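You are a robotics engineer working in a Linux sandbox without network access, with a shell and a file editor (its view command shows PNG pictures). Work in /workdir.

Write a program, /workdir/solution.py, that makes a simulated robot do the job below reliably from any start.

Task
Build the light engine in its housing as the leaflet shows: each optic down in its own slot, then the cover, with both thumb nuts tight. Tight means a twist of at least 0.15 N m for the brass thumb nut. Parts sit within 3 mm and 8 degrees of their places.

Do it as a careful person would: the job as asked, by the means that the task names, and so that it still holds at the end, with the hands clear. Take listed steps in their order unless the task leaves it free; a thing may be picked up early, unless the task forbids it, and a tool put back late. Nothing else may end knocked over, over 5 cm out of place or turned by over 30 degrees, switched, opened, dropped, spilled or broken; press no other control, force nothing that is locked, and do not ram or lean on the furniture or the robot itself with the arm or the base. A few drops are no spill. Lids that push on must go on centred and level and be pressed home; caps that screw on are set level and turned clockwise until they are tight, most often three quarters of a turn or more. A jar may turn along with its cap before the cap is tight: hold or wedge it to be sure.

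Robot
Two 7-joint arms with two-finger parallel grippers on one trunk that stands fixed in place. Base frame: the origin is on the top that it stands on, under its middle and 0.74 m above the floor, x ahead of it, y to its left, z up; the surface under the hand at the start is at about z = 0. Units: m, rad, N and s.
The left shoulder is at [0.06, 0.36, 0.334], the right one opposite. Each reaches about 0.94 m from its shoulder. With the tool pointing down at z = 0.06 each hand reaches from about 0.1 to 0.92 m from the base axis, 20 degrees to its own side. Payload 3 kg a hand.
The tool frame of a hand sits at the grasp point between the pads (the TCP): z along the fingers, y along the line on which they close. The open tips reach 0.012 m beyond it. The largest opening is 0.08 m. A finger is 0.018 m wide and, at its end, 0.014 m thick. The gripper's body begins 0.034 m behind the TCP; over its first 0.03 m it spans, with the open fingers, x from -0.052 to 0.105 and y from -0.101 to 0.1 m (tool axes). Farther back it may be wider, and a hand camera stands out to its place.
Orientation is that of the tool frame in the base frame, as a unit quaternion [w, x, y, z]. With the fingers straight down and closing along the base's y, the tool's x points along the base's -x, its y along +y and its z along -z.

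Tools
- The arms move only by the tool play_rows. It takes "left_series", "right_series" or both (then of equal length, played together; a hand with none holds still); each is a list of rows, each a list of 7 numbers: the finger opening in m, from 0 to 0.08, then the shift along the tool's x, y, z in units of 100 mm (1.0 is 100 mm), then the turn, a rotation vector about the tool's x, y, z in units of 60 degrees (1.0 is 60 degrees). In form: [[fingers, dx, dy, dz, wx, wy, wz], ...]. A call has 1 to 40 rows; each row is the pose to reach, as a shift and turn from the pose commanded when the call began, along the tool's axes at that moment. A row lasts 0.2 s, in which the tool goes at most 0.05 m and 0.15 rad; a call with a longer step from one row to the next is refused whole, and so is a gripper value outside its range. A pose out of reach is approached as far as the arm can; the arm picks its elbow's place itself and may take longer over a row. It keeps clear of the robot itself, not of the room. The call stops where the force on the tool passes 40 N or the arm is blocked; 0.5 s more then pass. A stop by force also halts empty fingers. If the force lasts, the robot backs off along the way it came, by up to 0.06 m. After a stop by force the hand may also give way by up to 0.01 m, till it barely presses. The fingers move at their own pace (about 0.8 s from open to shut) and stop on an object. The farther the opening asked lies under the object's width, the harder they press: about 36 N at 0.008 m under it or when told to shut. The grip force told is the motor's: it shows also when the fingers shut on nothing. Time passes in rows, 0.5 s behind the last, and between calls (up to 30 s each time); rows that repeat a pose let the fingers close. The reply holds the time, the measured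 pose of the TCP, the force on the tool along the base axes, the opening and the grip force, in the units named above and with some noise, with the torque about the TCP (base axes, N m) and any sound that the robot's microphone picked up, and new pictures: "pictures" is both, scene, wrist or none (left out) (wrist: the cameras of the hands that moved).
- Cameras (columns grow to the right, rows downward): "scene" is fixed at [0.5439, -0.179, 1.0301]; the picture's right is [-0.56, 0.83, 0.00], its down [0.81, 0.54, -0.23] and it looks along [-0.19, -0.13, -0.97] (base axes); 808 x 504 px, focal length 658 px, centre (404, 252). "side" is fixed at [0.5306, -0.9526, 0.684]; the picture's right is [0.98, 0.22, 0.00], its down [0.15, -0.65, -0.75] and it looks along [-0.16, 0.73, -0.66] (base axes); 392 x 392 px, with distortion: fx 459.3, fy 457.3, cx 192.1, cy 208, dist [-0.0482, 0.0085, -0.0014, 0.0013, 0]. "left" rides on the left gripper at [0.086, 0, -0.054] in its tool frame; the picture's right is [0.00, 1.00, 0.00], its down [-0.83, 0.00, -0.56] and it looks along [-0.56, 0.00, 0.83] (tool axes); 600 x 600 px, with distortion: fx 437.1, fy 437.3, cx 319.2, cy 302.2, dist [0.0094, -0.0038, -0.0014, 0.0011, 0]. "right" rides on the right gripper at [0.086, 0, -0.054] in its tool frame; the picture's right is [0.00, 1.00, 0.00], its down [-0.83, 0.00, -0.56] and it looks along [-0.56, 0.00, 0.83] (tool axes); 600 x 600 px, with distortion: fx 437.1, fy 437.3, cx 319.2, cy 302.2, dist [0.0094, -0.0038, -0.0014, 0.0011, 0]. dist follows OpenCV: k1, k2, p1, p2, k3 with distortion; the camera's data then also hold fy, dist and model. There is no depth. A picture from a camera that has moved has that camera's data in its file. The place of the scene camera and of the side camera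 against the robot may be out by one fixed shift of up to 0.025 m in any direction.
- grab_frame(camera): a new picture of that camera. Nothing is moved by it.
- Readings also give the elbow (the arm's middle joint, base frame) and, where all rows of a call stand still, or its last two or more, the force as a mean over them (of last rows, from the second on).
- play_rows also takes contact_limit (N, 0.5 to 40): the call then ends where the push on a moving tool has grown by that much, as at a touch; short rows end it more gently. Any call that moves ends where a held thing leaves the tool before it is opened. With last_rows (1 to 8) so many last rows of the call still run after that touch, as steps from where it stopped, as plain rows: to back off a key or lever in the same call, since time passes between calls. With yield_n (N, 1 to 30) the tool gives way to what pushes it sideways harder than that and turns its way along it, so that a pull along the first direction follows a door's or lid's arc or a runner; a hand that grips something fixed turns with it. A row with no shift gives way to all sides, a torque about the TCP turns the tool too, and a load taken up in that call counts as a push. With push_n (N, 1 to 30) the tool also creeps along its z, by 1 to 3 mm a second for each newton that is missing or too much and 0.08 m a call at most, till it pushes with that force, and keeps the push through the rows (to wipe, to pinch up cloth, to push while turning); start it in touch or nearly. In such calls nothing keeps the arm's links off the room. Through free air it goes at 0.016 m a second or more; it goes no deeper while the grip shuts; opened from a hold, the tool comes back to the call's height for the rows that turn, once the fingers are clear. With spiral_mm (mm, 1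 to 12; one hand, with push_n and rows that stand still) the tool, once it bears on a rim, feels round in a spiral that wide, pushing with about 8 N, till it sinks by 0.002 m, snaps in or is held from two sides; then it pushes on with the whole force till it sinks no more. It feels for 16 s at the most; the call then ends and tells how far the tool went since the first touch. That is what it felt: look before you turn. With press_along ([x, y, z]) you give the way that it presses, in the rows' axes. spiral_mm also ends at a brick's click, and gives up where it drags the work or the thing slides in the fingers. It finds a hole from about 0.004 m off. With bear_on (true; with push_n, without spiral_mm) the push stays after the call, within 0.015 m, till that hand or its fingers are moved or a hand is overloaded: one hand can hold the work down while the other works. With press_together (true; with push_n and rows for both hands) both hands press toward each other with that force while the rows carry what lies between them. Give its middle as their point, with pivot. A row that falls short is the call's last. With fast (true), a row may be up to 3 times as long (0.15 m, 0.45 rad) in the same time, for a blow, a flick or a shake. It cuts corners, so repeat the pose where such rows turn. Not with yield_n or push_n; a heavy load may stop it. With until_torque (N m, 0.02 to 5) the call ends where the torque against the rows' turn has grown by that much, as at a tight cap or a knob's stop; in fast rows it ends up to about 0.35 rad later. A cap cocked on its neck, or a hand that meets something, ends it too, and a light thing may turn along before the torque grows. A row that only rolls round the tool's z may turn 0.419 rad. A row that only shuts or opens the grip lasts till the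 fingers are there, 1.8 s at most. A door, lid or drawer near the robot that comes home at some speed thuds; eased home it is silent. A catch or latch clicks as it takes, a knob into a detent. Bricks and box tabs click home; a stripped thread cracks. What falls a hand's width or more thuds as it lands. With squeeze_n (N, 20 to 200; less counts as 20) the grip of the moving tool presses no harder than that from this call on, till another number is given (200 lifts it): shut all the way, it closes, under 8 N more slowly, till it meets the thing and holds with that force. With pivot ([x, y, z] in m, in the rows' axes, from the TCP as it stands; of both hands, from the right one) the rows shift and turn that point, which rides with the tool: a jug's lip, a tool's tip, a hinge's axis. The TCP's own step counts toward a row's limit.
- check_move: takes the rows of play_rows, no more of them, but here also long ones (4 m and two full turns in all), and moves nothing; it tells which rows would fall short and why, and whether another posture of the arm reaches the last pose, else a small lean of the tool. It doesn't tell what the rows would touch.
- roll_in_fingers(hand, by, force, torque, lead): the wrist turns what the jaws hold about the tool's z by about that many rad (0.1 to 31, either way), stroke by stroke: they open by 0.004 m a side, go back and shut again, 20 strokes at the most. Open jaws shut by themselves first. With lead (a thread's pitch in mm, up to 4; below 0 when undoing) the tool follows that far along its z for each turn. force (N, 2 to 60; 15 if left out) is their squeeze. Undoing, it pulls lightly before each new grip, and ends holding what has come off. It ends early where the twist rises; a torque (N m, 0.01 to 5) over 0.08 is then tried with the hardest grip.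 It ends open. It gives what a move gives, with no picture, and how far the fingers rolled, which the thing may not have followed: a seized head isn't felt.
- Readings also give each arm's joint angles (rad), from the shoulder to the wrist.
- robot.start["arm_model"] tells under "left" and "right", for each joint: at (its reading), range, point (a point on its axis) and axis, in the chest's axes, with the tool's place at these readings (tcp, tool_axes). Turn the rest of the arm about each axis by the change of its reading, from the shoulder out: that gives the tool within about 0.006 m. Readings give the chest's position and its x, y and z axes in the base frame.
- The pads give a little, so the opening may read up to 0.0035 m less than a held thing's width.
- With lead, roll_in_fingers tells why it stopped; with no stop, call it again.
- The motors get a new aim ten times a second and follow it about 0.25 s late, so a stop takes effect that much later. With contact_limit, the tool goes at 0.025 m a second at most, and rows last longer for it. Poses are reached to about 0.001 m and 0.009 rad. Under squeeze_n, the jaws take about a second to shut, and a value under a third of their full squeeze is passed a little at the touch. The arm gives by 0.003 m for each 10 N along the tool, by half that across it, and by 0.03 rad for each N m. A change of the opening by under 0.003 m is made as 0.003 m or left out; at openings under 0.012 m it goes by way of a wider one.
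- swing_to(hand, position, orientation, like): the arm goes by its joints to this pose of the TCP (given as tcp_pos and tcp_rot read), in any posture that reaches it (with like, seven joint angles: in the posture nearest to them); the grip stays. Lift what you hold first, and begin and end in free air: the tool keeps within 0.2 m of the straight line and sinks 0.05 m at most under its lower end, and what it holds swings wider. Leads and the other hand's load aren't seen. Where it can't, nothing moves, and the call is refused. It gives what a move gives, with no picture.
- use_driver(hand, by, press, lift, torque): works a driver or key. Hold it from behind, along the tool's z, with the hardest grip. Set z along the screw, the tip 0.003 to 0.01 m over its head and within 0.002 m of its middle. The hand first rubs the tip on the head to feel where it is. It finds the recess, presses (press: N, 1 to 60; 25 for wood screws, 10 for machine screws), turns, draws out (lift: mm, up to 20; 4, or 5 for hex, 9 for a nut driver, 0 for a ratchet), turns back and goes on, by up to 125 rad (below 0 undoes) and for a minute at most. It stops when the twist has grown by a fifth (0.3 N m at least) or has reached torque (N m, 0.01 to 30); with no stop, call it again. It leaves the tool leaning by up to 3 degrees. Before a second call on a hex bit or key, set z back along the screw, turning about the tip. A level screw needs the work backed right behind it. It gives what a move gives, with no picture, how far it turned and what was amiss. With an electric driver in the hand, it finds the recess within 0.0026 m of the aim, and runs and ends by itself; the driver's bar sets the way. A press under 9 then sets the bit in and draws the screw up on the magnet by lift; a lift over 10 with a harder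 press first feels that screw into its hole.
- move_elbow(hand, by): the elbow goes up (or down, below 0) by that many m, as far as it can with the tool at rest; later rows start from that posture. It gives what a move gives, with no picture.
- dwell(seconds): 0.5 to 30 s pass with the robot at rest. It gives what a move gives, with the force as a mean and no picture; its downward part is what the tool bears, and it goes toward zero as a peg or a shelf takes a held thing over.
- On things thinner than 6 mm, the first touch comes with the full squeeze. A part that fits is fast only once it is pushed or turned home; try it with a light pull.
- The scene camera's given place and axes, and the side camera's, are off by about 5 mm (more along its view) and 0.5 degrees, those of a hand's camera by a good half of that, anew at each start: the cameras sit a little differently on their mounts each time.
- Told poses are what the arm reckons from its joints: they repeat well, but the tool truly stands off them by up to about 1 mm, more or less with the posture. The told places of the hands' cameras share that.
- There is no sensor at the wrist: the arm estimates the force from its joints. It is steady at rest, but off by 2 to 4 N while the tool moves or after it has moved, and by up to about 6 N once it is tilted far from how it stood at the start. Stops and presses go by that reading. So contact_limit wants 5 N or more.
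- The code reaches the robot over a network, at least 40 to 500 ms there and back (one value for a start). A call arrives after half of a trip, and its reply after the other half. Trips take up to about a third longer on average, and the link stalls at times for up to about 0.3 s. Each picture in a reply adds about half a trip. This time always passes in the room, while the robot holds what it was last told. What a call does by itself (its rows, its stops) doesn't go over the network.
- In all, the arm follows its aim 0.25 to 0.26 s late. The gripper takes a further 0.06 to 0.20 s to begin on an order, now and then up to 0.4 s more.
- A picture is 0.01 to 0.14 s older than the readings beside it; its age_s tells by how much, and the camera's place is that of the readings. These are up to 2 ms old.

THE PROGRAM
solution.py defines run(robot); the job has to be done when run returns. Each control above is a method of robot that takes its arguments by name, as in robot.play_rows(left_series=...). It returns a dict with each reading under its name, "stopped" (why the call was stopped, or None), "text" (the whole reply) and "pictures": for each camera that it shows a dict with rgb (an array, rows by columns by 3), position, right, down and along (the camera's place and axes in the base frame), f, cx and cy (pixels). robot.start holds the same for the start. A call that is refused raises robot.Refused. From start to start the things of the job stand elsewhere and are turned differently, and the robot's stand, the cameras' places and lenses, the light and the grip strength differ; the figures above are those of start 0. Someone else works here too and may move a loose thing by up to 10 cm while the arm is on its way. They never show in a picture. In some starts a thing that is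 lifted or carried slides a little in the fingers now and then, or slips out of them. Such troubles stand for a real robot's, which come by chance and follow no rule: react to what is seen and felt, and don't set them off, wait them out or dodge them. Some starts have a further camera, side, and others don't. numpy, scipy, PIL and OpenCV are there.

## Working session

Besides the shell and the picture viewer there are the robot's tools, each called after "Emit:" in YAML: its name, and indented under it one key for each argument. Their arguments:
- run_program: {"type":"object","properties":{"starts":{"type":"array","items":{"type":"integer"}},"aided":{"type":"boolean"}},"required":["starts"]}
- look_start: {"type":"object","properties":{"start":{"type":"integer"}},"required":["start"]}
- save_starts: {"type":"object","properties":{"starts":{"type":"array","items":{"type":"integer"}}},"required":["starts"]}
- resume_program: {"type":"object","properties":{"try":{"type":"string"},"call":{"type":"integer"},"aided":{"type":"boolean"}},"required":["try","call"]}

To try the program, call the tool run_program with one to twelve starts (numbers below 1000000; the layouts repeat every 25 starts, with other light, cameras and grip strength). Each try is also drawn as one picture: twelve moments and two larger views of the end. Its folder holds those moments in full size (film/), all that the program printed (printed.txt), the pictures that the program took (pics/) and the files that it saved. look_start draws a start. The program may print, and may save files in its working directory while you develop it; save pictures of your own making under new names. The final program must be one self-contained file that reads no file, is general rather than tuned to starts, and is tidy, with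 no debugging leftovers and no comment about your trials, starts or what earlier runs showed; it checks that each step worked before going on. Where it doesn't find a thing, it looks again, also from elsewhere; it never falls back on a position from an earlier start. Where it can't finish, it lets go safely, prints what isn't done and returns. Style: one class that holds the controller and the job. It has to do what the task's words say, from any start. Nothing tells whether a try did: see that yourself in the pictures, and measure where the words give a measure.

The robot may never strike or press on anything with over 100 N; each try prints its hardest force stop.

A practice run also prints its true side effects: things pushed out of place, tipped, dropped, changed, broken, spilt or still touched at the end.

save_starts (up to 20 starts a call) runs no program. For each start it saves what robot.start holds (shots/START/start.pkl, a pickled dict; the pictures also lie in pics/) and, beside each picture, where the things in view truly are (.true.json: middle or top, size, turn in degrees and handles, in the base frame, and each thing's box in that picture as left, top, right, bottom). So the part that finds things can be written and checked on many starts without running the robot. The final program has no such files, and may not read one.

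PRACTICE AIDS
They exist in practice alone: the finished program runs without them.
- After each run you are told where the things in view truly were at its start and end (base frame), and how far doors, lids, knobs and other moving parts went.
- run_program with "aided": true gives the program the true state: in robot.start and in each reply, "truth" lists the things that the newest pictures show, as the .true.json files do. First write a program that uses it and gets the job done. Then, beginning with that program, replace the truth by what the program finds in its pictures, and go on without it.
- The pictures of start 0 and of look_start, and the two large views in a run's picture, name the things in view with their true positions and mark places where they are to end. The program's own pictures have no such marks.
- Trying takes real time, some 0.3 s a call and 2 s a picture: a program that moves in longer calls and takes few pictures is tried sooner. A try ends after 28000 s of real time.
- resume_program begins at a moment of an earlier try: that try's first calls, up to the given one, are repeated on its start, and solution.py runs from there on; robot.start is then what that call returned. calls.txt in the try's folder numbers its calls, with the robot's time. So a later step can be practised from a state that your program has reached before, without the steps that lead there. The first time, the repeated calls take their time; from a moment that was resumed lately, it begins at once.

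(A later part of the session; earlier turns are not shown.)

```bash
cd /workdir && cat src/c_vision.py
```

```text
# ---------------------------------------------------------------- vision


def project(view, points, frame=None):
    """Pixels of points in the base frame."""
    frame = view.frame if frame is None else frame
    local = (points - frame[:3, 3]) @ frame[:3, :3]
    depth = np.maximum(local[..., 2], 1.0)
    x, y = local[..., 0] / depth, local[..., 1] / depth
    k1, k2, p1, p2, k3 = view.dist
    u, v = np.clip(x, -1, 1), np.clip(y, -1, 1)
    r = u * u + v * v
    gain = 1 + r * (k1 + r * (k2 + r * k3))
    return np.stack([view.fx * (x * gain + 2 * p1 * u * v + p2 * (r + 2 * u * u)) + view.cx,
                     view.fy * (y * gain + p1 * (r + 2 * v * v) + 2 * p2 * u * v) + view.cy], axis=-1)


def inside(view, pixels, border=3):
    size = np.array(view.image.shape[1::-1])
    return ((pixels > border) & (pixels < size - 1 - border)).all(axis=-1)


def colours_at(image, pixels):
    return cv2.remap(image, pixels.astype(np.float32), None, cv2.INTER_LINEAR,
                     borderMode=cv2.BORDER_REPLICATE)


def tones(ratios):
    """Lightness and two hues, all of them zero for the bare table."""
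    red, green, blue = np.moveaxis(np.log((np.asarray(ratios, np.float32) + .25) / 1.25), -1, 0)
    return np.stack([(red + green + blue) / 3, 2 * (red - green), red + green - 2 * blue], axis=-1)


def table_colour(view, covered):
    """The commonest colour of the bench in front of the robot."""
    points = np.array(list(product(range(100, 600, 10), range(-450, 450, 10), [0.0])))
    points = points[inside(view, project(view, points))]
    points = points[~blocked(view.frame[:3, 3], points, covered).any(axis=0)]
    colours = colours_at(view.image, project(view, points)[None]) if len(points) > 50 else view.image
    return np.median(colours, axis=(0, 1)) + .1


def plan_view(view, centre, radius, cell, covered):
    """The picture laid onto the table, as tones; what the covered boxes hide is blanked."""
    steps = np.arange(-int(radius / cell), int(radius / cell) + 1) * cell
    grid = np.stack(np.broadcast_arrays(centre[0] + steps, centre[1] + steps[:, None], 0.0), axis=-1)
    eye = view.frame[:3, 3]
    pixels = project(view, grid)
    seen = inside(view, pixels) & (norm(grid[..., :2] - eye[:2], axis=-1) < 1.7 * eye[2])
    thin = max(1, round(4 / cell))
    clear = seen[::thin, ::thin].copy()
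    clear[clear] = ~blocked(eye, grid[::thin, ::thin][clear], covered, 3.0).any(axis=0)
    seen &= np.kron(clear, np.ones((thin, thin), bool))[:len(steps), :len(steps)]
    if seen.sum() < 100:
        return None
    blur = max(.4, .4 * cell * view.fx / eye[2])
    flat = colours_at(cv2.GaussianBlur(view.image, (0, 0), blur), pixels)
    values = tones(flat / view.table)
    bare = seen & (np.abs(values[..., 0]) < .4) & (norm(values[..., 1:], axis=-1) < .12)
    window = (int(120 / cell),) * 2
    share = cv2.blur(bare.astype(np.float32), window)[..., None]
    values -= cv2.blur(values * bare[..., None], window) / (share + .02)
    return Record(values=values * seen[..., None], grid=grid, cell=cell, eye=eye, seen=seen)


def sketch(form, pose, plan, anchor, half):
    """Draws a shape as the plan view would show it; gives its tones and the area around it."""
    image = np.zeros((2 * half + 1, 2 * half + 1, 4), np.float32)
    eye = plan.eye
    points = carry(pose, form.points)
    cast = eye[:2] + (points[:, :2] - eye[:2]) * eye[2] / np.maximum(eye[2] - points[:, 2:], 20)
    pixels = np.round(((cast - anchor) / plan.cell + half) * 16).astype(np.int32)
    cuts = np.cumsum([len(s.points) for s in form.solids])[:-1]
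    groups, heights = np.split(pixels, cuts), np.split(points[:, 2], cuts)
    lit, shaded = tones(np.multiply.outer([1, .55], [s.colour for s in form.solids])).tolist()
    centres = carry(pose, form.frames[:, :3, 3])
    for index in np.argsort(centres[:, 2] - .001 * norm(centres - eye, axis=1)):
        corners = groups[index]
        if form.solids[index].outline == "plain":
            cv2.fillConvexPoly(image, cv2.convexHull(corners), (*shaded[index], 1), cv2.LINE_8, 4)
            corners = corners[heights[index] > heights[index].max() - 2]
        cv2.fillConvexPoly(image, cv2.convexHull(corners), (*lit[index], 1), cv2.LINE_8, 4)
    area = cv2.dilate(image[..., 3], cv2.getStructuringElement(cv2.MORPH_ELLIPSE, (9, 9)))
    return cv2.GaussianBlur(image[..., :3], (0, 0), .6), area


def detect(view, form, centre, radius, covered, rest=np.eye(4), sweep=360):
    """Seeks a shape that lies on the table as in rest, turned by up to sweep degrees.

    Gives (likeness, pose) pairs, the best first.
    """
    points = carry(rest, form.points)
    size, height = norm(points[:, :2], axis=1).max(), min(points[:, 2].max(), 50)
    cell = float(np.clip(size / 20, 1.5, 5))
    half = int((size + 1.2 * points[:, 2].max()) / cell) + 6
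    tile = int(np.clip(3 * cell * view.frame[2, 3] / height, 20, 250) / cell)
    plan = plan_view(view, centre, radius + (half + 2) * cell, cell, covered)
    if plan is None:
        return []
    energy = np.sum(plan.values ** 2, axis=-1)
    weight = np.where(plan.seen, 1, min(1, 30 / size)).astype(np.float32)
    stir = cv2.blur(energy, (int(size / cell) + 1,) * 2)
    last = len(energy) - half - 1

    def match(row, col, reach, yaws):
        top, left = max(row - reach, half), max(col - reach, half)
        window = np.s_[top - half:min(row + reach, last) + half + 1,
                       left - half:min(col + reach, last) + half + 1]
        anchor, found = plan.grid[row, col, :2], []
        for yaw in yaws:
            image, area = sketch(form, level(*anchor, 0, yaw) @ rest, plan, anchor, half)
            shared = cv2.matchTemplate(plan.values[window], image, cv2.TM_CCORR)
            total = (cv2.matchTemplate(energy[window], area, cv2.TM_CCORR)
                     + cv2.matchTemplate(weight[window], np.sum(image ** 2, axis=-1), cv2.TM_CCORR))
            _, best, _, (x, y) = cv2.minMaxLoc(2 * shared / total)
            found.append((best, top + y, left + x, yaw))
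        return max(found)

    pace = float(np.clip(1200 / size, 7.5, 22.5))
    starts = range(min(half + tile, len(energy) // 2), last + tile, 2 * tile)
    turns = np.arange(0, np.clip(form.period, 1, sweep), pace)
    rough = [match(min(row, last), min(col, last), tile, turns)
             for row, col in product(starts, repeat=2)
             if stir[max(row - tile, 0):row + tile, max(col - tile, 0):col + tile].max() > .012]
    results = []
    for _, row, col, yaw in sorted(rough, reverse=True)[:4]:
        likeness, row, col, yaw = match(row, col, 6, yaw + pace * np.linspace(-.75, .75, 7))
        results.append((likeness, level(*plan.grid[row, col], yaw) @ rest))
    return sorted(results, key=lambda result: -result[0])


def detect_leaflet(views, housing):
    """The pose behind the housing with paper on the sheet's lower half and none around it."""
    dice = np.random.default_rng(0)
    spots = dice.uniform((-260, -50, 0), (260, 150, 0), (500, 3))
    on_sheet, spots = (np.abs(spots[:, 0]) < 210) & (spots[:, 1] > 0), carry(EASEL, spots)
    maps = []
    for view in views:
        light, red, yellow = np.moveaxis(tones(cv2.blur(view.image, (3, 3)) / view.table), -1, 0)
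        paper, table = (yellow > .15) & (np.abs(red) < .3), (yellow < .08) & (np.abs(light) < .25)
        maps.append(np.pad(np.dstack([paper, table])[1:-1, 1:-1], ((1, 1), (1, 1), (0, 0))))
    best = np.array([-60.0, 190, 0, 0])
    for scale in (1, .4, .15, .05):
        trials = best + scale * dice.standard_normal((1000, 4)) * (80, 60, 0, 8)
        points = np.array([carry(housing @ level(*trial), spots) for trial in trials])
        paper, table = np.moveaxis(sum(colours_at(np.float32(marks), project(view, points))
                                       for view, marks in zip(views, maps)), -1, 0)
        best = trials[np.argmax(np.where(on_sheet, paper - .5 * table, -paper).sum(axis=1))]
    return housing @ level(*best)


def outline_samples(view, form, pose, covered):
    """Visible points on the outlines of a shape's solids, with their outward normals."""
    points, tangents, owners = [], [], []
    for index, piece in enumerate(form.solids):
        if not piece.outline:
            continue
        corners = project(view, carry(pose, piece.points))
        ring = cv2.convexHull(corners.astype(np.float32), returnPoints=False)[:, 0]
        starts, ends = piece.points[ring], piece.points[np.roll(ring, -1)]
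        lengths = norm(ends - starts, axis=1)
        pitch = 4 * distance(pose @ piece.frame, view.frame) / view.fx
        marks = np.arange(pitch / 2, lengths.sum(), pitch)
        side = np.searchsorted(np.cumsum(lengths), marks)
        share = ((np.cumsum(lengths)[side] - marks) / lengths[side])[:, None]
        keep = (lengths[side] > 11.5) | (piece.outline == "plain")
        points.append((starts[side] * share + ends[side] * (1 - share))[keep])
        tangents.append(unit(ends - starts)[side][keep])
        owners.append(np.full(keep.sum(), index))
    points, tangents, owners = map(np.concatenate, (points, tangents, owners))
    world, eye = carry(pose, points), view.frame[:3, 3]
    pixels = project(view, world)
    normals = unit(project(view, carry(pose, points + tangents)) - pixels)[:, ::-1] * (1, -1)
    own = blocked(eye, world, boxes_of(form, pose), -.05)
    own[owners, np.arange(len(owners))] = False
    keep = inside(view, pixels) & ~own.any(axis=0) & ((world - eye) @ view.frame[:3, 2] > 20)
    keep[keep] = ~blocked(eye, world[keep] + 2 * unit(eye - world[keep]), covered, .5).any(axis=0)
    return Record(points=points[keep], tangents=tangents[keep], pixels=pixels[keep], normals=normals[keep],
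                  outlines=np.array([s.outline for s in form.solids])[owners[keep]],
                  colours=np.array([s.colour for s in form.solids])[owners[keep]])


def same_hue(seen, painted):
    """Tells where colours in a picture may be those of a paint, in light or in shade."""
    seen, painted = tones(seen)[..., 1:], tones(painted)[..., 1:]
    return np.min([norm(seen - depth * painted, axis=-1) for depth in np.arange(.4, 1.9, .2)], axis=0) < .4


def hues_agree(view, samples):
    """Tells for each sample whether the picture has the solid's hue just inside the outline."""
    seen = colours_at(view.image, samples.pixels[:, None] - np.c_[2:5] * samples.normals[:, None])
    return same_hue(seen.mean(axis=1) / view.table, samples.colours) | (samples.outlines != "plain")


def edge_strengths(view, samples, offsets):
    """How sharply the picture changes at each offset along each sample's normal."""
    reach = np.r_[offsets[0] - 1, offsets[0] - .5, offsets, offsets[-1] + .5, offsets[-1] + 1]
    line = samples.pixels[:, None] + reach[:, None] * samples.normals[:, None]
    along = (samples.normals[:, ::-1] * (1, -1))[:, None]
    profile = np.mean([colours_at(view.image, line + k * along) for k in (-2, -1, 0, 1, 2)], axis=0)
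    profile = np.sqrt(profile / view.table + .1)
    change = profile[:, :-4] - profile[:, 4:]
    lighter = change.mean(axis=2)
    strength = np.sqrt(lighter ** 2 + 2 * np.sum((change - lighter[..., None]) ** 2, axis=2))
    return np.where((samples.outlines == "bright")[:, None] & (lighter < 0), 0, strength)


def edge_peaks(strength, offsets):
    """The exact offset of each local maximum, and its worth from 0 to 1."""
    before, here, after = strength[:, :-2], strength[:, 1:-1], strength[:, 2:]
    peak = (here >= before) & (here > after) & (here > .012)
    exact = offsets[1:-1] + .25 * (before - after) / np.minimum(before - 2 * here + after, -1e-6) * peak
    rival = cv2.dilate(here, np.ones((1, 13), np.uint8))
    return exact, peak * here / (here + .03) * np.sqrt(here / (rival + 1e-6))


def fit(views, form, pose, slack, covered, axes=np.eye(4)):
    """Moves a shape until its outline lies on the edges in the pictures.

    slack holds the doubt about the pose along and about the given axes. The result
    tells the pose, the share of the outline that met an edge, and the matches.
    """
    pivot = axes.copy()
    pivot[:3, 3] = carry(pose, form.middle)
    slack = np.asarray(slack, float)
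    dice = np.random.default_rng(0)
    step, result = np.zeros(6), Record(pose=pose, support=0.0, proof=0.0, share=0.0, count=0, matches=[])
    for stage in range(4):
        current = pivot @ nudge(step * slack) @ inv(pivot) @ pose
        seen = [(v, outline_samples(v, form, current, joined([covered, v.robot]))) for v in views]
        seen = [(view, samples) for view, samples in seen if len(samples.points)]
        if sum(len(samples.points) for _, samples in seen) < 12:
            return result
        moves = [pivot @ nudge((step + .01 * e) * slack) @ inv(pivot) @ pose for e in np.eye(6)]
        slopes = np.concatenate([
            np.stack([np.sum((project(view, carry(m, s.points)) - s.pixels) * s.normals, axis=1)
                      for m in moves], axis=1) * 100 for view, s in seen])
        spread = (1.0, .3, 0, 0)[stage]
        reach = int(np.clip(2.5 * spread * norm(slopes, axis=1).max(), 6, 60))
        offsets = np.arange(-reach, reach + .1, .5)
        exact, worth = edge_peaks(np.concatenate([edge_strengths(*pair, offsets) for pair in seen]), offsets)
        rows, change = np.arange(len(worth)), np.zeros(6)
        for scale, blur in ((spread, 1.8), (spread / 3, 1.2), (spread / 8, .8)) if spread else ():
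            field = np.max([np.roll(worth, k, axis=1) * np.exp(-(k / 2 / blur) ** 2 / 2)
                            for k in range(-8, 9)], axis=0)
            field[:, [0, -1]] = 0
            trials = np.vstack([change, change + scale * dice.standard_normal((3000, 6))])
            some = rows[::len(rows) // 300 + 1]
            cells = np.clip(np.round(2 * (trials @ slopes[some].T + reach)) - 1, 0, worth.shape[1] - 1)
            merit = field[some, cells.astype(int)].mean(axis=1)
            change = trials[np.argmax(merit - .004 * np.sum((step + trials)[:, slack > 0] ** 2, axis=1))]
        for width in (1.5, 1.0, .7, .7):
            misses = exact - (slopes @ change)[:, None]
            best = np.argmax(worth * np.exp(-(misses / (2 * width)) ** 2 / 2), axis=1)
            miss, target = misses[rows, best], exact[rows, best]
            weight = worth[rows, best] / (1 + (miss / width) ** 2) ** 2
            normal = slopes.T @ (slopes * weight[:, None]) + np.eye(6)
            change = np.linalg.solve(normal, slopes.T @ (weight * target) - step)
        step = step + change
    met = (np.abs(miss) < 1.2) & (worth[rows, best] > .3)
    cuts = np.cumsum([len(samples.points) for _, samples in seen])[:-1]
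    matches = [Record(view=view, points=s.points[ok], normals=s.normals[ok],
                      pixels=(s.pixels + offset[:, None] * s.normals)[ok])
               for (view, s), ok, offset in zip(seen, np.split(met, cuts), np.split(target, cuts))]
    telling = [1 - colours_at(view.mask, s.pixels[None])[0] for view, s in seen]
    sure = np.array([weight @ (ok & hues_agree(*pair)) for weight, ok, pair in zip(telling, np.split(met, cuts), seen)])
    told = np.array([weight.sum() for weight in telling])
    share = .7 * sure.sum() / (told.sum() + 10) + .3 * np.min((sure + 5) / (told + 8))
    return Record(pose=pivot @ nudge(step * slack) @ inv(pivot) @ pose, support=met.mean(),
                  proof=told.sum() * (share - .45), share=share, count=len(met), matches=matches)


def masked(view, filled, framed):
    """A view that disregards the filled boxes and makes little of the edges of the framed ones."""
    mask = np.zeros(view.image.shape[:2], np.float32)
    for (frames, halves), fill in ((framed, False), (filled, True)):
        for frame, half in zip(frames, 1.03 * halves + .5 if fill else halves):
            corners = carry(frame, CORNERS * half)
            if carry(inv(view.frame), corners)[:, 2].min() < 10:
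                continue
            pixels = np.round(project(view, corners)).astype(np.int32)
            if fill:
                cv2.fillConvexPoly(mask, cv2.convexHull(pixels), 1)
            else:
                cv2.polylines(mask, [pixels[[0, 1, 3, 2, 0, 4, 5, 1, 3, 7, 5, 4, 6, 2, 6, 7]]], False, .7, 3)
    return Record(**{**vars(view), "mask": mask})


def edge_maps(view, colour, blur):
    """For each of eight directions, how near each pixel lies to an edge of the colour across it."""
    ratios = cv2.GaussianBlur(view.image, (0, 0), 1) / view.table
    telling = cv2.dilate(np.float32(same_hue(ratios, colour)), np.ones((7, 7))) * (1 - view.mask)
    down, right = np.gradient(np.sqrt(ratios + .1), axis=(0, 1))
    straight, skew = (cv2.GaussianBlur(term.sum(axis=2), (0, 0), 1.5)
                      for term in (right ** 2 - down ** 2, 2 * right * down))
    strength, direction = np.hypot(straight, skew) * telling, np.arctan2(skew, straight) / 2
    maps = []
    for way in np.arange(8) * np.pi / 8:
        edges = strength / (strength + 6e-5) * np.exp(-(np.sin(direction - way) / .3) ** 2)
        near = cv2.GaussianBlur(cv2.dilate(edges, np.ones((int(blur) | 1,) * 2, np.uint8)), (0, 0), .6 * blur)
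        maps.append((near - .7 * cv2.blur(near, (int(12 * blur),) * 2)) * (1 - view.mask))
    return np.pad(np.float32(maps)[:, 1:-1, 1:-1], ((0, 0), (1, 1), (1, 1)))


def rough_poses(views, form, centre, covered, turns, count):
    """Poses round a centre, turned in any of the given ways, whose outline lies near edges."""
    poses = [shift(*-carry(pose, form.middle)[:2], -carry(pose, form.points)[:, 2].min()) @ pose for pose in turns]
    tiles = carry(shift(*centre[:2]), list(product((-80, 0, 80), (-80, 0, 80), [10])))
    grid = np.array(list(product(range(-38, 40, 4), range(-38, 40, 4), (-10, -2, 3, 9, 17, 44))))
    merits = np.zeros((len(tiles), len(poses), len(grid)), np.float32)
    for view in views:
        maps = edge_maps(view, form.solids[0].colour, 2.5 * view.fx / norm(view.frame[:3, 3] - centre))
        stride, strokes = (1, maps.shape[2]), []
        for pose in poses:
            samples = outline_samples(view, form, shift(*centre[:2]) @ pose, joined([]))
            some = np.arange(24) * len(samples.points) // 24
            strokes.append(carry(pose, [samples.points[some], (samples.points + samples.tangents)[some]]))
        for tile, merit in zip(tiles, merits):
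            starts, ends = np.moveaxis(project(view, tile + strokes), 1, 0)
            x, y = np.moveaxis(ends - starts, -1, 0)
            ways = np.round(np.arctan2(x, -y) * 8 / np.pi).astype(int) % 8
            offsets = np.round(starts - project(view, tile)).astype(int) @ stride + ways * maps[0].size
            anchors = np.round(project(view, tile + grid)).astype(int)
            seen, anchors = inside(view, anchors, 20), anchors @ stride
            for row, offset in zip(merit, offsets):
                row += maps.take(offset[:, None] + anchors, mode="clip").mean(axis=0) * seen
    best, spots = merits.max(axis=2), []
    for tile, index in zip(*np.unravel_index(np.argsort(-best, axis=None)[:3000], best.shape)):
        spot = tiles[tile] + grid[merits[tile, index].argmax()]
        if len(spots) < count and sum(norm((spot - other)[:2]) < 12 for other in spots) < 4:
            if rests_on(form, shift(*spot) @ poses[index], covered, 7):
                spots.append(spot)
                yield shift(*spot) @ poses[index]


def any_poses(views, form, centre, covered):
    """Rough poses of a shape that has fallen: lying flat, or turned any way."""
    flat = [turn("z", yaw) @ rest for rest in rests_of(form) for yaw in range(0, 360, 8)]
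    leaning = [nudge([0, 0, 0, *spin]) for spin in Rotation.random(2000, 0).as_rotvec(degrees=True)]
    return [*rough_poses(views, form, centre, covered, flat, 12),
            *rough_poses(views, form, centre, covered, leaning, 24)]


def settle(views, form, guesses, covered):
    """The best fit from any of the guesses, also tried in the quarter turns that look alike."""
    def best(poses, slack, earlier=()):
        fits = [*earlier, *(fit(views, form, pose, slack, covered) for pose in poses)]
        return sorted((found for found in fits if rests_on(form, found.pose, covered, 2.5)),
                      key=lambda found: -found.proof)

    def flat(poses):
        poses = (laid(form, pose, height) for pose in poses for height in SURFACES)
        return [pose for pose in poses if rests_on(form, pose, covered, 1)]

    size = np.ptp(form.points, axis=0)
    turns = [nudge([*form.middle, *quarter.as_rotvec(degrees=True)]) @ shift(*-form.middle)
             for quarter in Rotation.create_group("O") if np.abs(np.abs(quarter.apply(size)) - size).max() < 11]
    dice, slack = np.random.default_rng(0), np.array([2, 2, 2.5, *[min(6, 400 / size.max())] * 3])
    fits = best(flat(guesses), slack * (1, 1, .2, .1, .1, 1), best(guesses, 1.3 * slack))
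    fits = best([found.pose for found in fits[:6]], slack, fits)
    for _ in range(3):
        jolts = [shift(*form.middle) @ nudge(dice.normal(0, 1.3 * slack)) @ shift(*-form.middle) for _ in range(8)]
        fits = best([found.pose @ jolt for found in fits[:2] for jolt in jolts], slack, fits)
        others = [found.pose @ other for found in fits[:1] for other in turns]
        fits = best(flat(others), slack * (1, 1, .2, .1, .1, 1), best(others, slack, fits))
    return (*best([found.pose for found in fits[:6]], .3 * slack), Record(pose=None, share=0.0, proof=0.0))[0]
```

```bash
cd /workdir && cat src/d_arm.py src/e_ctrl.py
```

```text
# ---------------------------------------------------------------- arms

STAND_OFF, LIFT, SLIDE, PAD = 45.0, 34.0, 14.0, 9.0


def polar(arm, pose):
    """A tool pose as bearing and radius from the shoulder, height, wrist twist and lean."""
    x, y = pose[:2, 3] - arm.shoulder[:2]
    bearing = np.degrees(np.arctan2(y, x))
    local = turn("z", -bearing) @ pose @ DOWN
    lean = unit(np.array([-local[1, 2], local[0, 2], 0])) * slant(local)
    twist = (yaw_of(nudge([0, 0, 0, *-lean]) @ local) - arm.twist + 180) % 360 - 180
    return np.array([bearing, np.hypot(x, y), pose[2, 3], twist, *lean[:2]])


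def from_polar(arm, place):
    bearing, radius, height, twist, *lean = place
    return (level(*arm.shoulder[:2], 0, bearing) @ nudge([radius, 0, height, *lean, 0])
            @ turn("z", twist + arm.twist) @ DOWN)


def arc(arm, start, goal):
    """Poses between two polar places, two for each row of a move."""
    change = goal - start
    length = norm([np.radians(change[0]) * max(start[1], goal[1]), *change[1:3]])
    leaning = np.radians(norm(start[4:]) + norm(goal[4:]))
    spin = abs(change[0] + change[3]) + norm(change[4:]) + abs(change[0]) * leaning
    count = 2 * int(np.ceil(max(length / 44, spin / 8)))
    return [from_polar(arm, start + change * (index + 1) / count) for index in range(count)]


def posture(arm, pose):
    """Where wrist and elbow are for a tool pose, with the elbow up.

    The strain is 0 for a pose in easy reach and rises to 1 where a joint is at its end.
    """
    axis = pose[:3, 2]
    top = pose[:3, 3] - 207 * axis
    ahead = forearm = unit((top - arm.shoulder) * (1, 1, 0))
    for _ in range(3):
        heading = forearm + .7 * ahead
        offset = unit(heading - (heading @ axis) * axis)
        wrist = top - 88 * offset
        stretch, along = norm(wrist - arm.shoulder), unit(wrist - arm.shoulder)
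        up = unit((0, 0, 1) - along[2] * along)
        run = min((327 ** 2 - 393 ** 2 + stretch ** 2) / (2 * stretch), 327)
        rise = np.sqrt(max(327 ** 2 - run ** 2, 0))
        dip = np.arctan2(rise, stretch - run) + np.radians(12)
        forearm = np.cos(dip) * along - np.sin(dip) * up
    bend = np.degrees(np.arctan2(forearm @ offset, forearm @ axis))
    twist = np.degrees(np.arctan2(-offset @ pose[:3, 1], -offset @ pose[:3, 0]))
    strain = max(0, (236 - stretch) / 18, (stretch - 660) / 45, (-15 - bend) / 15,
                 (abs((twist - arm.twist + 180) % 360 - 180) - 125) / 30)
    return Record(wrist=wrist, elbow=arm.shoulder + run * along + rise * up, strain=strain)


def strain(arm, *poses):
    return max(posture(arm, pose).strain for pose in poses)


def limb(start, end, radius):
    along = unit(end - start)
    across = unit(np.cross(along, (.01, .02, 1)))
    frame = shift(*(start + end) / 2)
    frame[:3, :3] = np.transpose([along, across, np.cross(along, across)])
    return frame[None], np.array([[norm(end - start) / 2 + .7 * radius, radius, radius]])


def link_boxes(arm, pose, elbow=None):
    """The links of an arm; unless it is given, the elbow is taken to be up."""
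    joints = posture(arm, pose)
    elbow = joints.elbow if elbow is None else elbow
    return joined([limb(*carry(pose, [(0, 0, -165), (0, 0, -250)]), 65),
                   limb(joints.wrist, elbow, 75), limb(elbow, arm.shoulder, 75)])


def arm_boxes(arm, pose, gap, elbow):
    return joined([boxes_of(hand_shape(gap), pose), link_boxes(arm, pose, elbow)])


def effort(arm, tool, gap, gap_at, leeway=0.0):
    """How awkward it is for an arm to take or leave something at a pose."""
    worst = strain(arm, tool, tool @ shift(z=-STAND_OFF), shift(z=LIFT) @ tool)
    if worst >= 1:
        return np.inf
    free = leeway + min(gap_at(tool @ shift(z=-back), gap) for back in (0, 20))
    return 20 * worst + 25 / free if free > .9 else np.inf


def route(arm, start, goal, gap_at):
    """A free way that rises, swings round the shoulder and sinks to the goal.

    Low ways that rise and sink straight are tried first, then ever wider detours.
    """
    limits = [(end, gap_at(end) - 1) for end in (start, goal)]
    strained = max(1, strain(arm, start) + .2)

    def free(pose, margin):
        needed = min(gap + .2 * norm((pose - end)[:2, 3]) + .1 * angle(pose, end) for end, gap in limits)
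        return strain(arm, pose) < strained and gap_at(pose) >= min(needed, margin)

    def passable(here, there, margin):
        poses = arc(arm, here, there)[::-1]
        return all(free(pose, margin) for first in (0, 2, 1, 3) for pose in poses[first::4])

    ends = np.array([polar(arm, start), polar(arm, goal)])
    dice, reached = np.random.default_rng(0), ([], [])
    for scatter, height in product(np.arange(0, 1.2, .1) ** .5, (0, 100, 125, 160, 220, 320, 440)):
        margin = 10 - 5 * scatter
        tops = ends + scatter * (dice.standard_normal((2, 6)) * (9, 70, 0, 0, 0, 0)
                                 + dice.uniform(0, .5, (2, 6)) * (ends[::-1] - ends))
        tops[:, 2] = np.maximum(ends[:, 2], height)
        for side, top in enumerate(tops):
            if not passable(ends[side], top, margin):
                continue
            reached[side].append(top)
            for other in sorted(reached[1 - side][::-1], key=lambda place: abs(place[2] - top[2]))[:3]:
                if passable(top, other, margin):
                    stops = [ends[0], *((other, top) if side else (top, other)), ends[1]]
                    legs = [arc(arm, *pair) for pair in zip(stops, stops[1:])]
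                    return [pose for leg in legs for pose in leg[1::2] + leg[-1:]] or [goal]
    return None


def around(pose):
    """One-pose legs a little to each side of a pose."""
    return [[shift(x, y, -3) @ pose] for x, y in ((6, 0), (0, 6), (-6, 0), (0, -6))]


def camera_pose(target, heading, tilt, range_):
    """The tool pose that puts the target in the middle of the hand's picture."""
    return level(*target, heading) @ DOWN @ turn("y", tilt) @ inv(
        shift(*carry(HAND_CAMERA, (0, 0, range_))))


def above_table(tool, gap):
    return slant(tool @ DOWN) < 66 and lowest(*boxes_of(hand_shape(gap), tool)) > .9


def clear_of(form, pose, tool, gap):
    return clearance(boxes_of(hand_shape(gap + 2), tool), boxes_of(form, pose)) > .9


@lru_cache(maxsize=None)
def firm_grips(name):
    """The tool poses, in an upright part's frame, that hold it well enough to build it in."""
    kind, grips = KINDS[name], []
    for hold, sign, tilt in product(kind.pinches, (1, -1), (0,) if name == "nut" else range(-30, 31, 15)):
        yaw = np.degrees(np.arctan2(-sign * hold.axis[0], sign * hold.axis[1]))
        for rise in range(5):
            tool = level(*hold.point, yaw) @ shift(z=rise) @ DOWN @ turn("y", tilt)
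            if name == "nut" or clear_of(kind.shape, np.eye(4), tool, hold.width):
                grips.append(Record(pose=tool, width=hold.width, least=hold.width, cost=hold.cost + abs(tilt) / 2))
                break
    return grips


def face_pairs(form, pose):
    """Opposite faces of a shape's solids that the pads can meet, squarely or held level."""
    for yaw, (piece, core), axis in product(range(0, 1 if form.period else 90, 15), zip(form.solids, form.cores), range(3)):
        like = pose @ turn("z", yaw)
        frame, half = like @ piece.frame, core.copy()
        if axis < 2 and core[0] < piece.half[0]:
            half[axis], half[1 - axis] = piece.half[axis], .01
        normal = frame[:3, axis]
        if piece.half.min() > 1.5 and half[axis] < 36 and abs(normal[2]) < .7:
            for closing in (normal, unit(normal * (1, 1, 0)))[:1 + (half[axis] > 8 and .06 < abs(normal[2]) < .42)]:
                yield Record(pose=like, middle=frame[:3, 3], spans=(frame[:3, :3] * half).T, axis=axis, closing=closing)


def bites(faces, tool, shifts):
    """For each shift of a tool pose, how far the lesser of the pads reaches onto its face."""
    pad, edges = tool[:3, [0, 2]].T * PAD, np.delete(faces.spans, faces.axis, axis=0)
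    sides = np.vstack([pad, edges])
    ways = unit(np.cross(sides, faces.closing)).T
    reach = np.abs(sides @ ways).sum(axis=0) - np.abs(faces.spans[faces.axis] @ ways)
    return np.min(reach - np.abs((carry(tool, (0, 0, 12 - PAD)) + shifts - faces.middle) @ ways), axis=-1)


def loose_grips(form, pose):
    """The tool poses, in a shape's frame, that catch enough of it as it lies to shift it."""
    grips, heights = [], np.arange(45, -10, -.25)
    for faces, tilt in product(face_pairs(form, pose), (0, 15, -15, 28, -28, 43, -43, 50, -50, 60, -60)):
        up = unit((0, 0, 1) - faces.closing * faces.closing[2])
        side, tool = np.cross(up, faces.closing), shift(*faces.middle)
        tool[:3, :3] = np.transpose([side, faces.closing, -up])
        tool = tool @ turn("y", tilt)
        least, width = 2 * norm(faces.spans[faces.axis]), np.ceil(2 * np.abs(faces.spans @ faces.closing).sum() - .1)
        for offset in range(-35, 36, 5):
            shifts = offset * side + heights[:, None] * up
            reached = bites(faces, tool, shifts)
            for bite in (3.7, 6, 11):
                moved = shift(*shifts[np.argmax(reached >= bite)]) @ tool
                if reached.max() >= bite and clear_of(form, faces.pose, moved, width):
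                    lever = norm((carry(moved, (0, 0, PAD)) - carry(pose, form.middle))[:2])
                    cost = (60 + 2 * lever) / bite + slant(tool @ DOWN) / 2 + abs(width - least) + 5 * (least < 9)
                    grips += [Record(pose=inv(pose) @ way, width=width, least=least, cost=cost)
                              for way in (moved, moved @ turn("z", 180)) if above_table(way, width + 6)]
    return sorted(grips, key=lambda grip: grip.cost)


def likes_of(part, pose):
    """The poses in which a part looks the same as in the given one."""
    return [pose @ turn("z", yaw) for yaw in range(0, 360, part.form.period or 30)]


def sits_at(part, pose, place):
    """Tells whether a part in a pose is as good as at a place."""
    off = norm(carry(pose, part.form.middle) - carry(place, part.form.middle))
    turned = min(angle(pose, like) for like in likes_of(part, place)) if part.form.period else slant(inv(place) @ pose)
    return off < 2.5 and turned < 6


# ---------------------------------------------------------------- controller and job

TOUCH, SQUEEZE, TORQUE = 9.0, 40.0, .27
ATTEMPTS = 16


def without(items, ignored):
    return [item for item in items if all(item is not other for other in ignored)]


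class LightEngineBuilder:
    """Keeps a map of the bench, drives the arms through it and does the leaflet's steps."""

    def __init__(self, robot):
        self.robot = robot
        self.arms = [self.new_arm(side) for side in ("left", "right")]
        self.main = self.active = None
        self.failures = []
        self.housing = self.new_thing("housing", HOUSING)
        self.rack = self.new_thing("rack", RACK)
        self.leaflet = self.new_thing("leaflet", LEAFLET)
        self.parts = [self.new_thing(name, KINDS[name].shape, holder) for name, holder in HOLDERS]
        self.parts += [self.new_thing(name, KINDS[name].shape)
                       for name in ("cover", "objective", "prism", "nut", "nut")]
        self.things = [self.housing, self.leaflet, self.rack, *self.parts]
        self.note(robot.start)

    def new_arm(self, side):
        model = self.robot.start["arm_model"][side]
        x, y, _ = np.subtract(model["tcp"], model["point"][0])
        return Record(side=side, plain=model["at"], bearing=np.degrees(np.arctan2(y, x)),
                      gap=80.0, touched=False, load=None, held=None, width=0.0, error=np.eye(4), table=None, calibrated=False,
                      shoulder=1000 * np.add(self.robot.start["chest position"], model["point"][0]),
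                      twist=np.degrees(np.mean(model["range"][6])) * np.sign(model["axis"][6][2]))

    @staticmethod
    def new_thing(name, form, holder=None):
        """pose is None while the thing is not found; place is set once it is built in."""
        return Record(name=name, form=form, home=holder, holder=holder, pose=None, place=None,
                      exact=holder is not None, guesses=[])

    # -------- the map

    def clutter(self, *ignored):
        things = without(self.things, [*ignored, *(arm.load for arm in self.arms)])
        return joined(boxes_of(thing.form, thing.pose) for thing in things if thing.pose is not None)

    def body(self, *ignored):
        return joined([boxes_of(MAST, np.eye(4)),
                       *(boxes_of(ARM_BASE, shift(*arm.shoulder[:2])) for arm in self.arms),
                       *(arm_boxes(arm, arm.pose, 80, arm.elbow) for arm in without(self.arms, ignored))])

    def bounds(self):
        return joined([] if self.housing.pose is None else [boxes_of(OUT_OF_BOUNDS, self.housing.pose)])

    def room(self, arm, *ignored):
        """Gives a function that tells the least gap around the arm and its load at a pose."""
        lost = [boxes_of(thing.form, thing.guesses[0]) for thing in self.missing() if thing.guesses]
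        things, body = joined([self.clutter(*ignored), self.bounds(), *lost]), self.body(arm, *ignored)

        def gap_at(pose, gap, load=None, held=None):
            frames, halves = boxes_of(hand_shape(gap), pose)
            loads = [boxes_of(load.form, shift(z=-sag) @ pose @ held) for sag in (0, SLIDE) if load]
            hand = joined([(frames, halves), *loads])
            return min(clearance(joined([hand, link_boxes(arm, pose)]), things, 15),
                       clearance(hand, body, 18) - 3, lowest(hand[0][FINGER_BOXES:], hand[1][FINGER_BOXES:]))

        return gap_at

    # -------- moving

    def note(self, reply):
        for arm in self.arms:
            w, *xyz = reply[f"{arm.side}_tcp_rot"]
            arm.pose = shift(*1000 * np.array(reply[f"{arm.side}_tcp_pos"]))
            arm.pose[:3, :3] = Rotation.from_quat([*xyz, w]).as_matrix()
            arm.opening = 1000 * reply[f"{arm.side}_finger_gap"]
            arm.elbow = 1000 * np.array(reply[f"{arm.side}_elbow"])
            arm.joints = reply[f"{arm.side}_joint angles"]
            arm.force = np.array(reply[f"{arm.side}_wrist_force"])  #DEV
        return reply

    @staticmethod
    def series(arm, poses):
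        rows, spin = [], np.zeros(3)
        for pose in poses:
            step = step_of(inv(arm.pose) @ pose)
            spin = min(step[3:], step[3:] - 360 * unit(step[3:]), key=lambda same: norm(same - spin))
            rows.append(np.r_[arm.gap / 1000, step[:3] / 100, spin / 60].tolist())
        return {f"{arm.side}_series": rows}

    def play(self, arm, poses, **options):
        """Runs through the poses and comes to rest; tells whether nothing stopped the arm."""
        for first in range(0, len(poses), 30):
            some = poses[first:first + 30]
            rows = between(arm.pose, some[0]) + some[1:] + some[-1:]
            stopped = self.note(self.robot.play_rows(**self.series(arm, rows), **options))["stopped"] or ""
            arm.touched = "as much as was asked" in stopped or "passed its limit" in stopped
            if arm.load and (arm.opening < max(arm.width - 3.5, 1) or "left the tool" in stopped):
                lost, arm.load = arm.load, None
                raise RuntimeError(f"the {lost.name} slipped out of the fingers")
            if stopped:
                return False
        return True

    def glide(self, arm, goal, pace=20.0, **options):
        return self.play(arm, between(arm.pose, goal, pace), **options)

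    def set_gap(self, arm, gap, **options):
        arm.gap = float(np.clip(gap, 0, 80))
        self.play(arm, [arm.pose] * 2, **options)

    def in_reach(self, arm, *legs):
        """Asks the robot whether it can follow these lists of poses."""
        every = sum(map(len, legs)) // (38 - len(legs)) + 1
        poses = [pose for leg in legs for pose in leg[::-every][::-1]]
        try:
            return "fall short" not in self.robot.check_move(**self.series(arm, poses))["text"]
        except self.robot.Refused:
            return False

    def way_to(self, arm, goal):
        gap_at = self.room(arm)
        return route(arm, arm.pose, goal, lambda pose: gap_at(pose, round(arm.opening), arm.load, arm.held))

    def travel(self, arm, goal):
        way = self.way_to(arm, goal)
        return bool(way) and self.in_reach(arm, way) and self.play(arm, way) and distance(arm.pose, goal) < 8

    def unwind(self, arm):
        """Brings an arm whose elbow has wandered round back to its plain posture."""
        if abs(arm.joints[2]) < 1 and norm(arm.elbow - posture(arm, arm.pose).elbow) < 130:
            return
        log("unwind", arm.joints, arm.elbow - posture(arm, arm.pose).elbow)  #DEV
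        with suppress(self.robot.Refused):
            self.note(self.robot.move_elbow(hand=arm.side, by=.1))
        rest = from_polar(arm, (arm.bearing, 420, 380, -arm.twist, 0, 0))
        if self.travel(arm, rest):
            with suppress(self.robot.Refused):
                self.note(self.robot.swing_to(
                    hand=arm.side, position=(rest[:3, 3] / 1000).tolist(), like=arm.plain,
                    orientation=np.roll(Rotation.from_matrix(rest[:3, :3]).as_quat(), 1).tolist()))
        log("unwound", arm.joints, inv(rest) @ arm.pose)  #DEV

    def park(self, arm):
        """Takes an arm up and as far to its own side as the bounds allow."""
        gap_at = self.room(arm)
        for bearing, radius in product(np.sign(arm.shoulder[1]) * np.arange(60, -90, -10), (460, 330)):
            goal = from_polar(arm, (bearing, radius, 560, -arm.twist, 0, 0))
            if gap_at(goal, 80) >= 15 and (distance(arm.pose, goal) < 8 or self.travel(arm, goal)):
                return

    def take_over(self, arm):
        if self.active is not arm:
            self.active = arm
            self.park(self.other(arm))

    def other(self, arm):
        return self.arms[arm is self.arms[0]]

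    # -------- seeing

    def view_of(self, picture, arm=None):
        told = shift(*1000 * np.array(picture["position"]))
        axes = np.transpose([picture["right"], picture["down"], picture["along"]])
        told[:3, :3] = Rotation.from_matrix(axes).as_matrix()
        view = Record(image=np.asarray(picture["rgb"], np.float32), told=told, frame=told,
                      fx=picture["f"], fy=picture.get("fy", picture["f"]), cx=picture["cx"], cy=picture["cy"],
                      dist=picture.get("dist", [0] * 5), robot=self.body(arm))
        view.mask = np.zeros(view.image.shape[:2], np.float32)
        if arm:
            frames, halves = boxes_of(hand_shape(round(arm.opening)), arm.pose)
            view.robot = joined([view.robot, (frames[:FINGER_BOXES], halves[:FINGER_BOXES])])
            view.frame = told @ arm.error
        view.table = table_colour(view, joined([view.robot, self.clutter(), self.bounds()]))
        if arm:
            arm.table = view.table = view.table if arm.table is None else arm.table
        return view

    def look(self, arm):
        return self.view_of(self.robot.grab_frame(camera=arm.side)["pictures"][arm.side], arm)

    def view_poses(self, arm, target, range_, tilt=CAMERA_TILT, twist=None):
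        """Free poses that look at a point, those nearest to the wished tilt and twist first."""
        twist = polar(arm, arm.pose)[3] if twist is None else twist
        gap_at, choices = self.room(arm), []
        for heading, lean in product(range(0, 360, 30), (0, -17, 17, -34)):
            pose = camera_pose(target, heading, tilt + lean, range_)
            safe = self.leaflet.pose is not None or pose[2, 3] > 290
            if safe and strain(arm, pose) < .5 and gap_at(pose, 80) >= 15:
                choices.append((abs(polar(arm, pose)[3] - twist) + 4 * abs(lean) + 100 * strain(arm, pose), pose))
        return [pose for _, pose in sorted(choices, key=lambda choice: choice[0])]

    def look_from(self, arm, poses):
        for pose in poses[:5]:
            self.take_over(arm)
            if self.travel(arm, pose):
                return self.look(arm)
        return None

    def look_at(self, arm, *wish):
        return self.look_from(arm, self.view_poses(arm, *wish))

    def seek(self, view, thing, centre, radius):
        """Seeks a thing that stands on the bench; if the picture shows it, the map is updated."""
        form, covered, best = self.form_of(thing), self.clutter(thing, *self.riders(thing)), 0
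        slack = (4, 4, 0, 0, 0, 3 if form.period else 0)
        guesses = detect(view, form, centre, radius, joined([covered, view.robot, self.bounds()]))
        for (likeness, pose), flip in product(guesses, (0, 180) if thing.name == "objective" else (0,)):
            if likeness > .4:
                found = fit([view], form, pose @ turn("z", flip), slack, covered)
                log("seek", thing.name, likeness, found.support, found.count, ps(found.pose))  #DEV
                if found.support > .55 and found.support + likeness > max(best, 1.3):
                    best = found.support + likeness
                    self.put(thing, found.pose)
        return best > 0

    def riders(self, thing):
        return [part for part in self.parts if thing is self.rack and part.holder is not None]

    def form_of(self, thing):
        loads = [piece for part in self.riders(thing) for piece in plate_solids(part.name, part.holder)]
        return shape(thing.form.solids + loads) if loads else thing.form

    def put(self, thing, pose):
        thing.pose, thing.exact = pose, False
        for part in self.riders(thing):
            part.pose = None if pose is None else pose @ part.holder

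    def missing(self):
        return [thing for thing in self.things if thing.pose is None and thing.holder is None]

    def search(self, near):
        """Looks over the bench, beginning near a point, until nothing is missing."""
        spots = carry(self.housing.pose, [(x, y, 0) for x in (-600, -340, -80, 180) for y in (-110, 190)])
        for spot in sorted(spots, key=lambda spot: norm(spot - near)):
            if not self.missing():
                return
            view = self.look_at(self.main, spot, 470) or self.look_at(self.other(self.main), spot, 470)
            for thing in self.missing() if view else ():
                self.seek(view, thing, spot, 300)

    def find_housing(self):
        for arm in self.arms:
            self.travel(arm, from_polar(arm, (polar(arm, arm.pose)[0], 330, 560, -arm.twist, 0, 0)))
        middle = np.array([350.0, 0, 0])
        for camera in ("scene", "side"):
            if camera in self.robot.start["pictures"]:
                view = self.view_of(self.robot.grab_frame(camera=camera)["pictures"][camera])
                if self.seek(view, self.housing, middle, 600):
                    break
        else:
            if not any(self.seek(self.look(arm), self.housing, middle, 600) for arm in self.arms):
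                raise RuntimeError("the housing is not to be seen")
        self.main = min(self.arms, key=lambda arm: norm(arm.shoulder - self.housing.pose[:3, 3]))
        middle = carry(self.housing.pose, HOUSING.middle)
        for twist in (None, -60, 60):
            view = self.look_at(self.main, middle, 470, CAMERA_TILT, twist)
            if view and self.seek(view, self.housing, middle, 120):
                return
        raise RuntimeError("the housing does not show from nearby")

    def find_leaflet(self):
        views = []
        for twist in (0, -60, 60):
            for x in (-170, 130):
                views += filter(None, [self.look_at(self.main, carry(self.housing.pose, (x, 170, 0)), 470, 17, twist)])
            if views:
                found = fit(views, LEAFLET, detect_leaflet(views, self.housing.pose), (5, 5, 3, 0, 0, 1.5), self.clutter())
                log("leaflet", len(views), found.support, found.count, inv(self.housing.pose) @ found.pose)  #DEV
                if found.support > .4:
                    self.leaflet.pose = found.pose
                    return
        raise RuntimeError("the leaflet is not to be seen")

    def calibrate(self, arm):
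        """Finds how the hand's camera sits on its mount, from views all round the housing."""
        if arm.calibrated:
            return
        doubt = np.array([3, 3, 4, .3, .3, .3, 30, 30, 1, .1, .1, 3])
        start, errors, matches = self.housing.pose, np.zeros(12), []

        def misses(guess):
            mount, pose = nudge(guess[:6]), start @ nudge(guess[6:])
            return np.concatenate([guess / doubt] + [
                .5 * np.sum((project(m.view, carry(pose, m.points), m.view.told @ mount) - m.pixels) * m.normals, 1)
                for m in matches])

        for twist, tilt, range_ in ((-110, 10, 300), (-110, 0, 180), (-45, 34, 200), (0, 0, 180),
                                    (45, 34, 280), (110, 0, 180), (110, 30, 220)):
            view = self.look_at(arm, carry(start, (-20, 40, FLOOR)), range_, tilt, twist)
            if not view:
                continue
            slack = (1, 1, 1, .3, .3, .3) if len(matches) > 3 else (3, 3, 3, .3, .3, .7)
            found = fit([view], HOUSING, start @ nudge(errors[6:]), slack, self.clutter(self.housing))
            if found.support > .6:
                matches += found.matches
                errors = least_squares(misses, errors).x
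                arm.error = nudge(errors[:6])
            log("cal", found.support, found.count, errors, 2 * np.std(misses(errors)))  #DEV
        if len(matches) < 3:
            raise RuntimeError("the housing does not show clearly from close by")
        self.housing.pose, arm.calibrated = start @ nudge(errors[6:]), True
```

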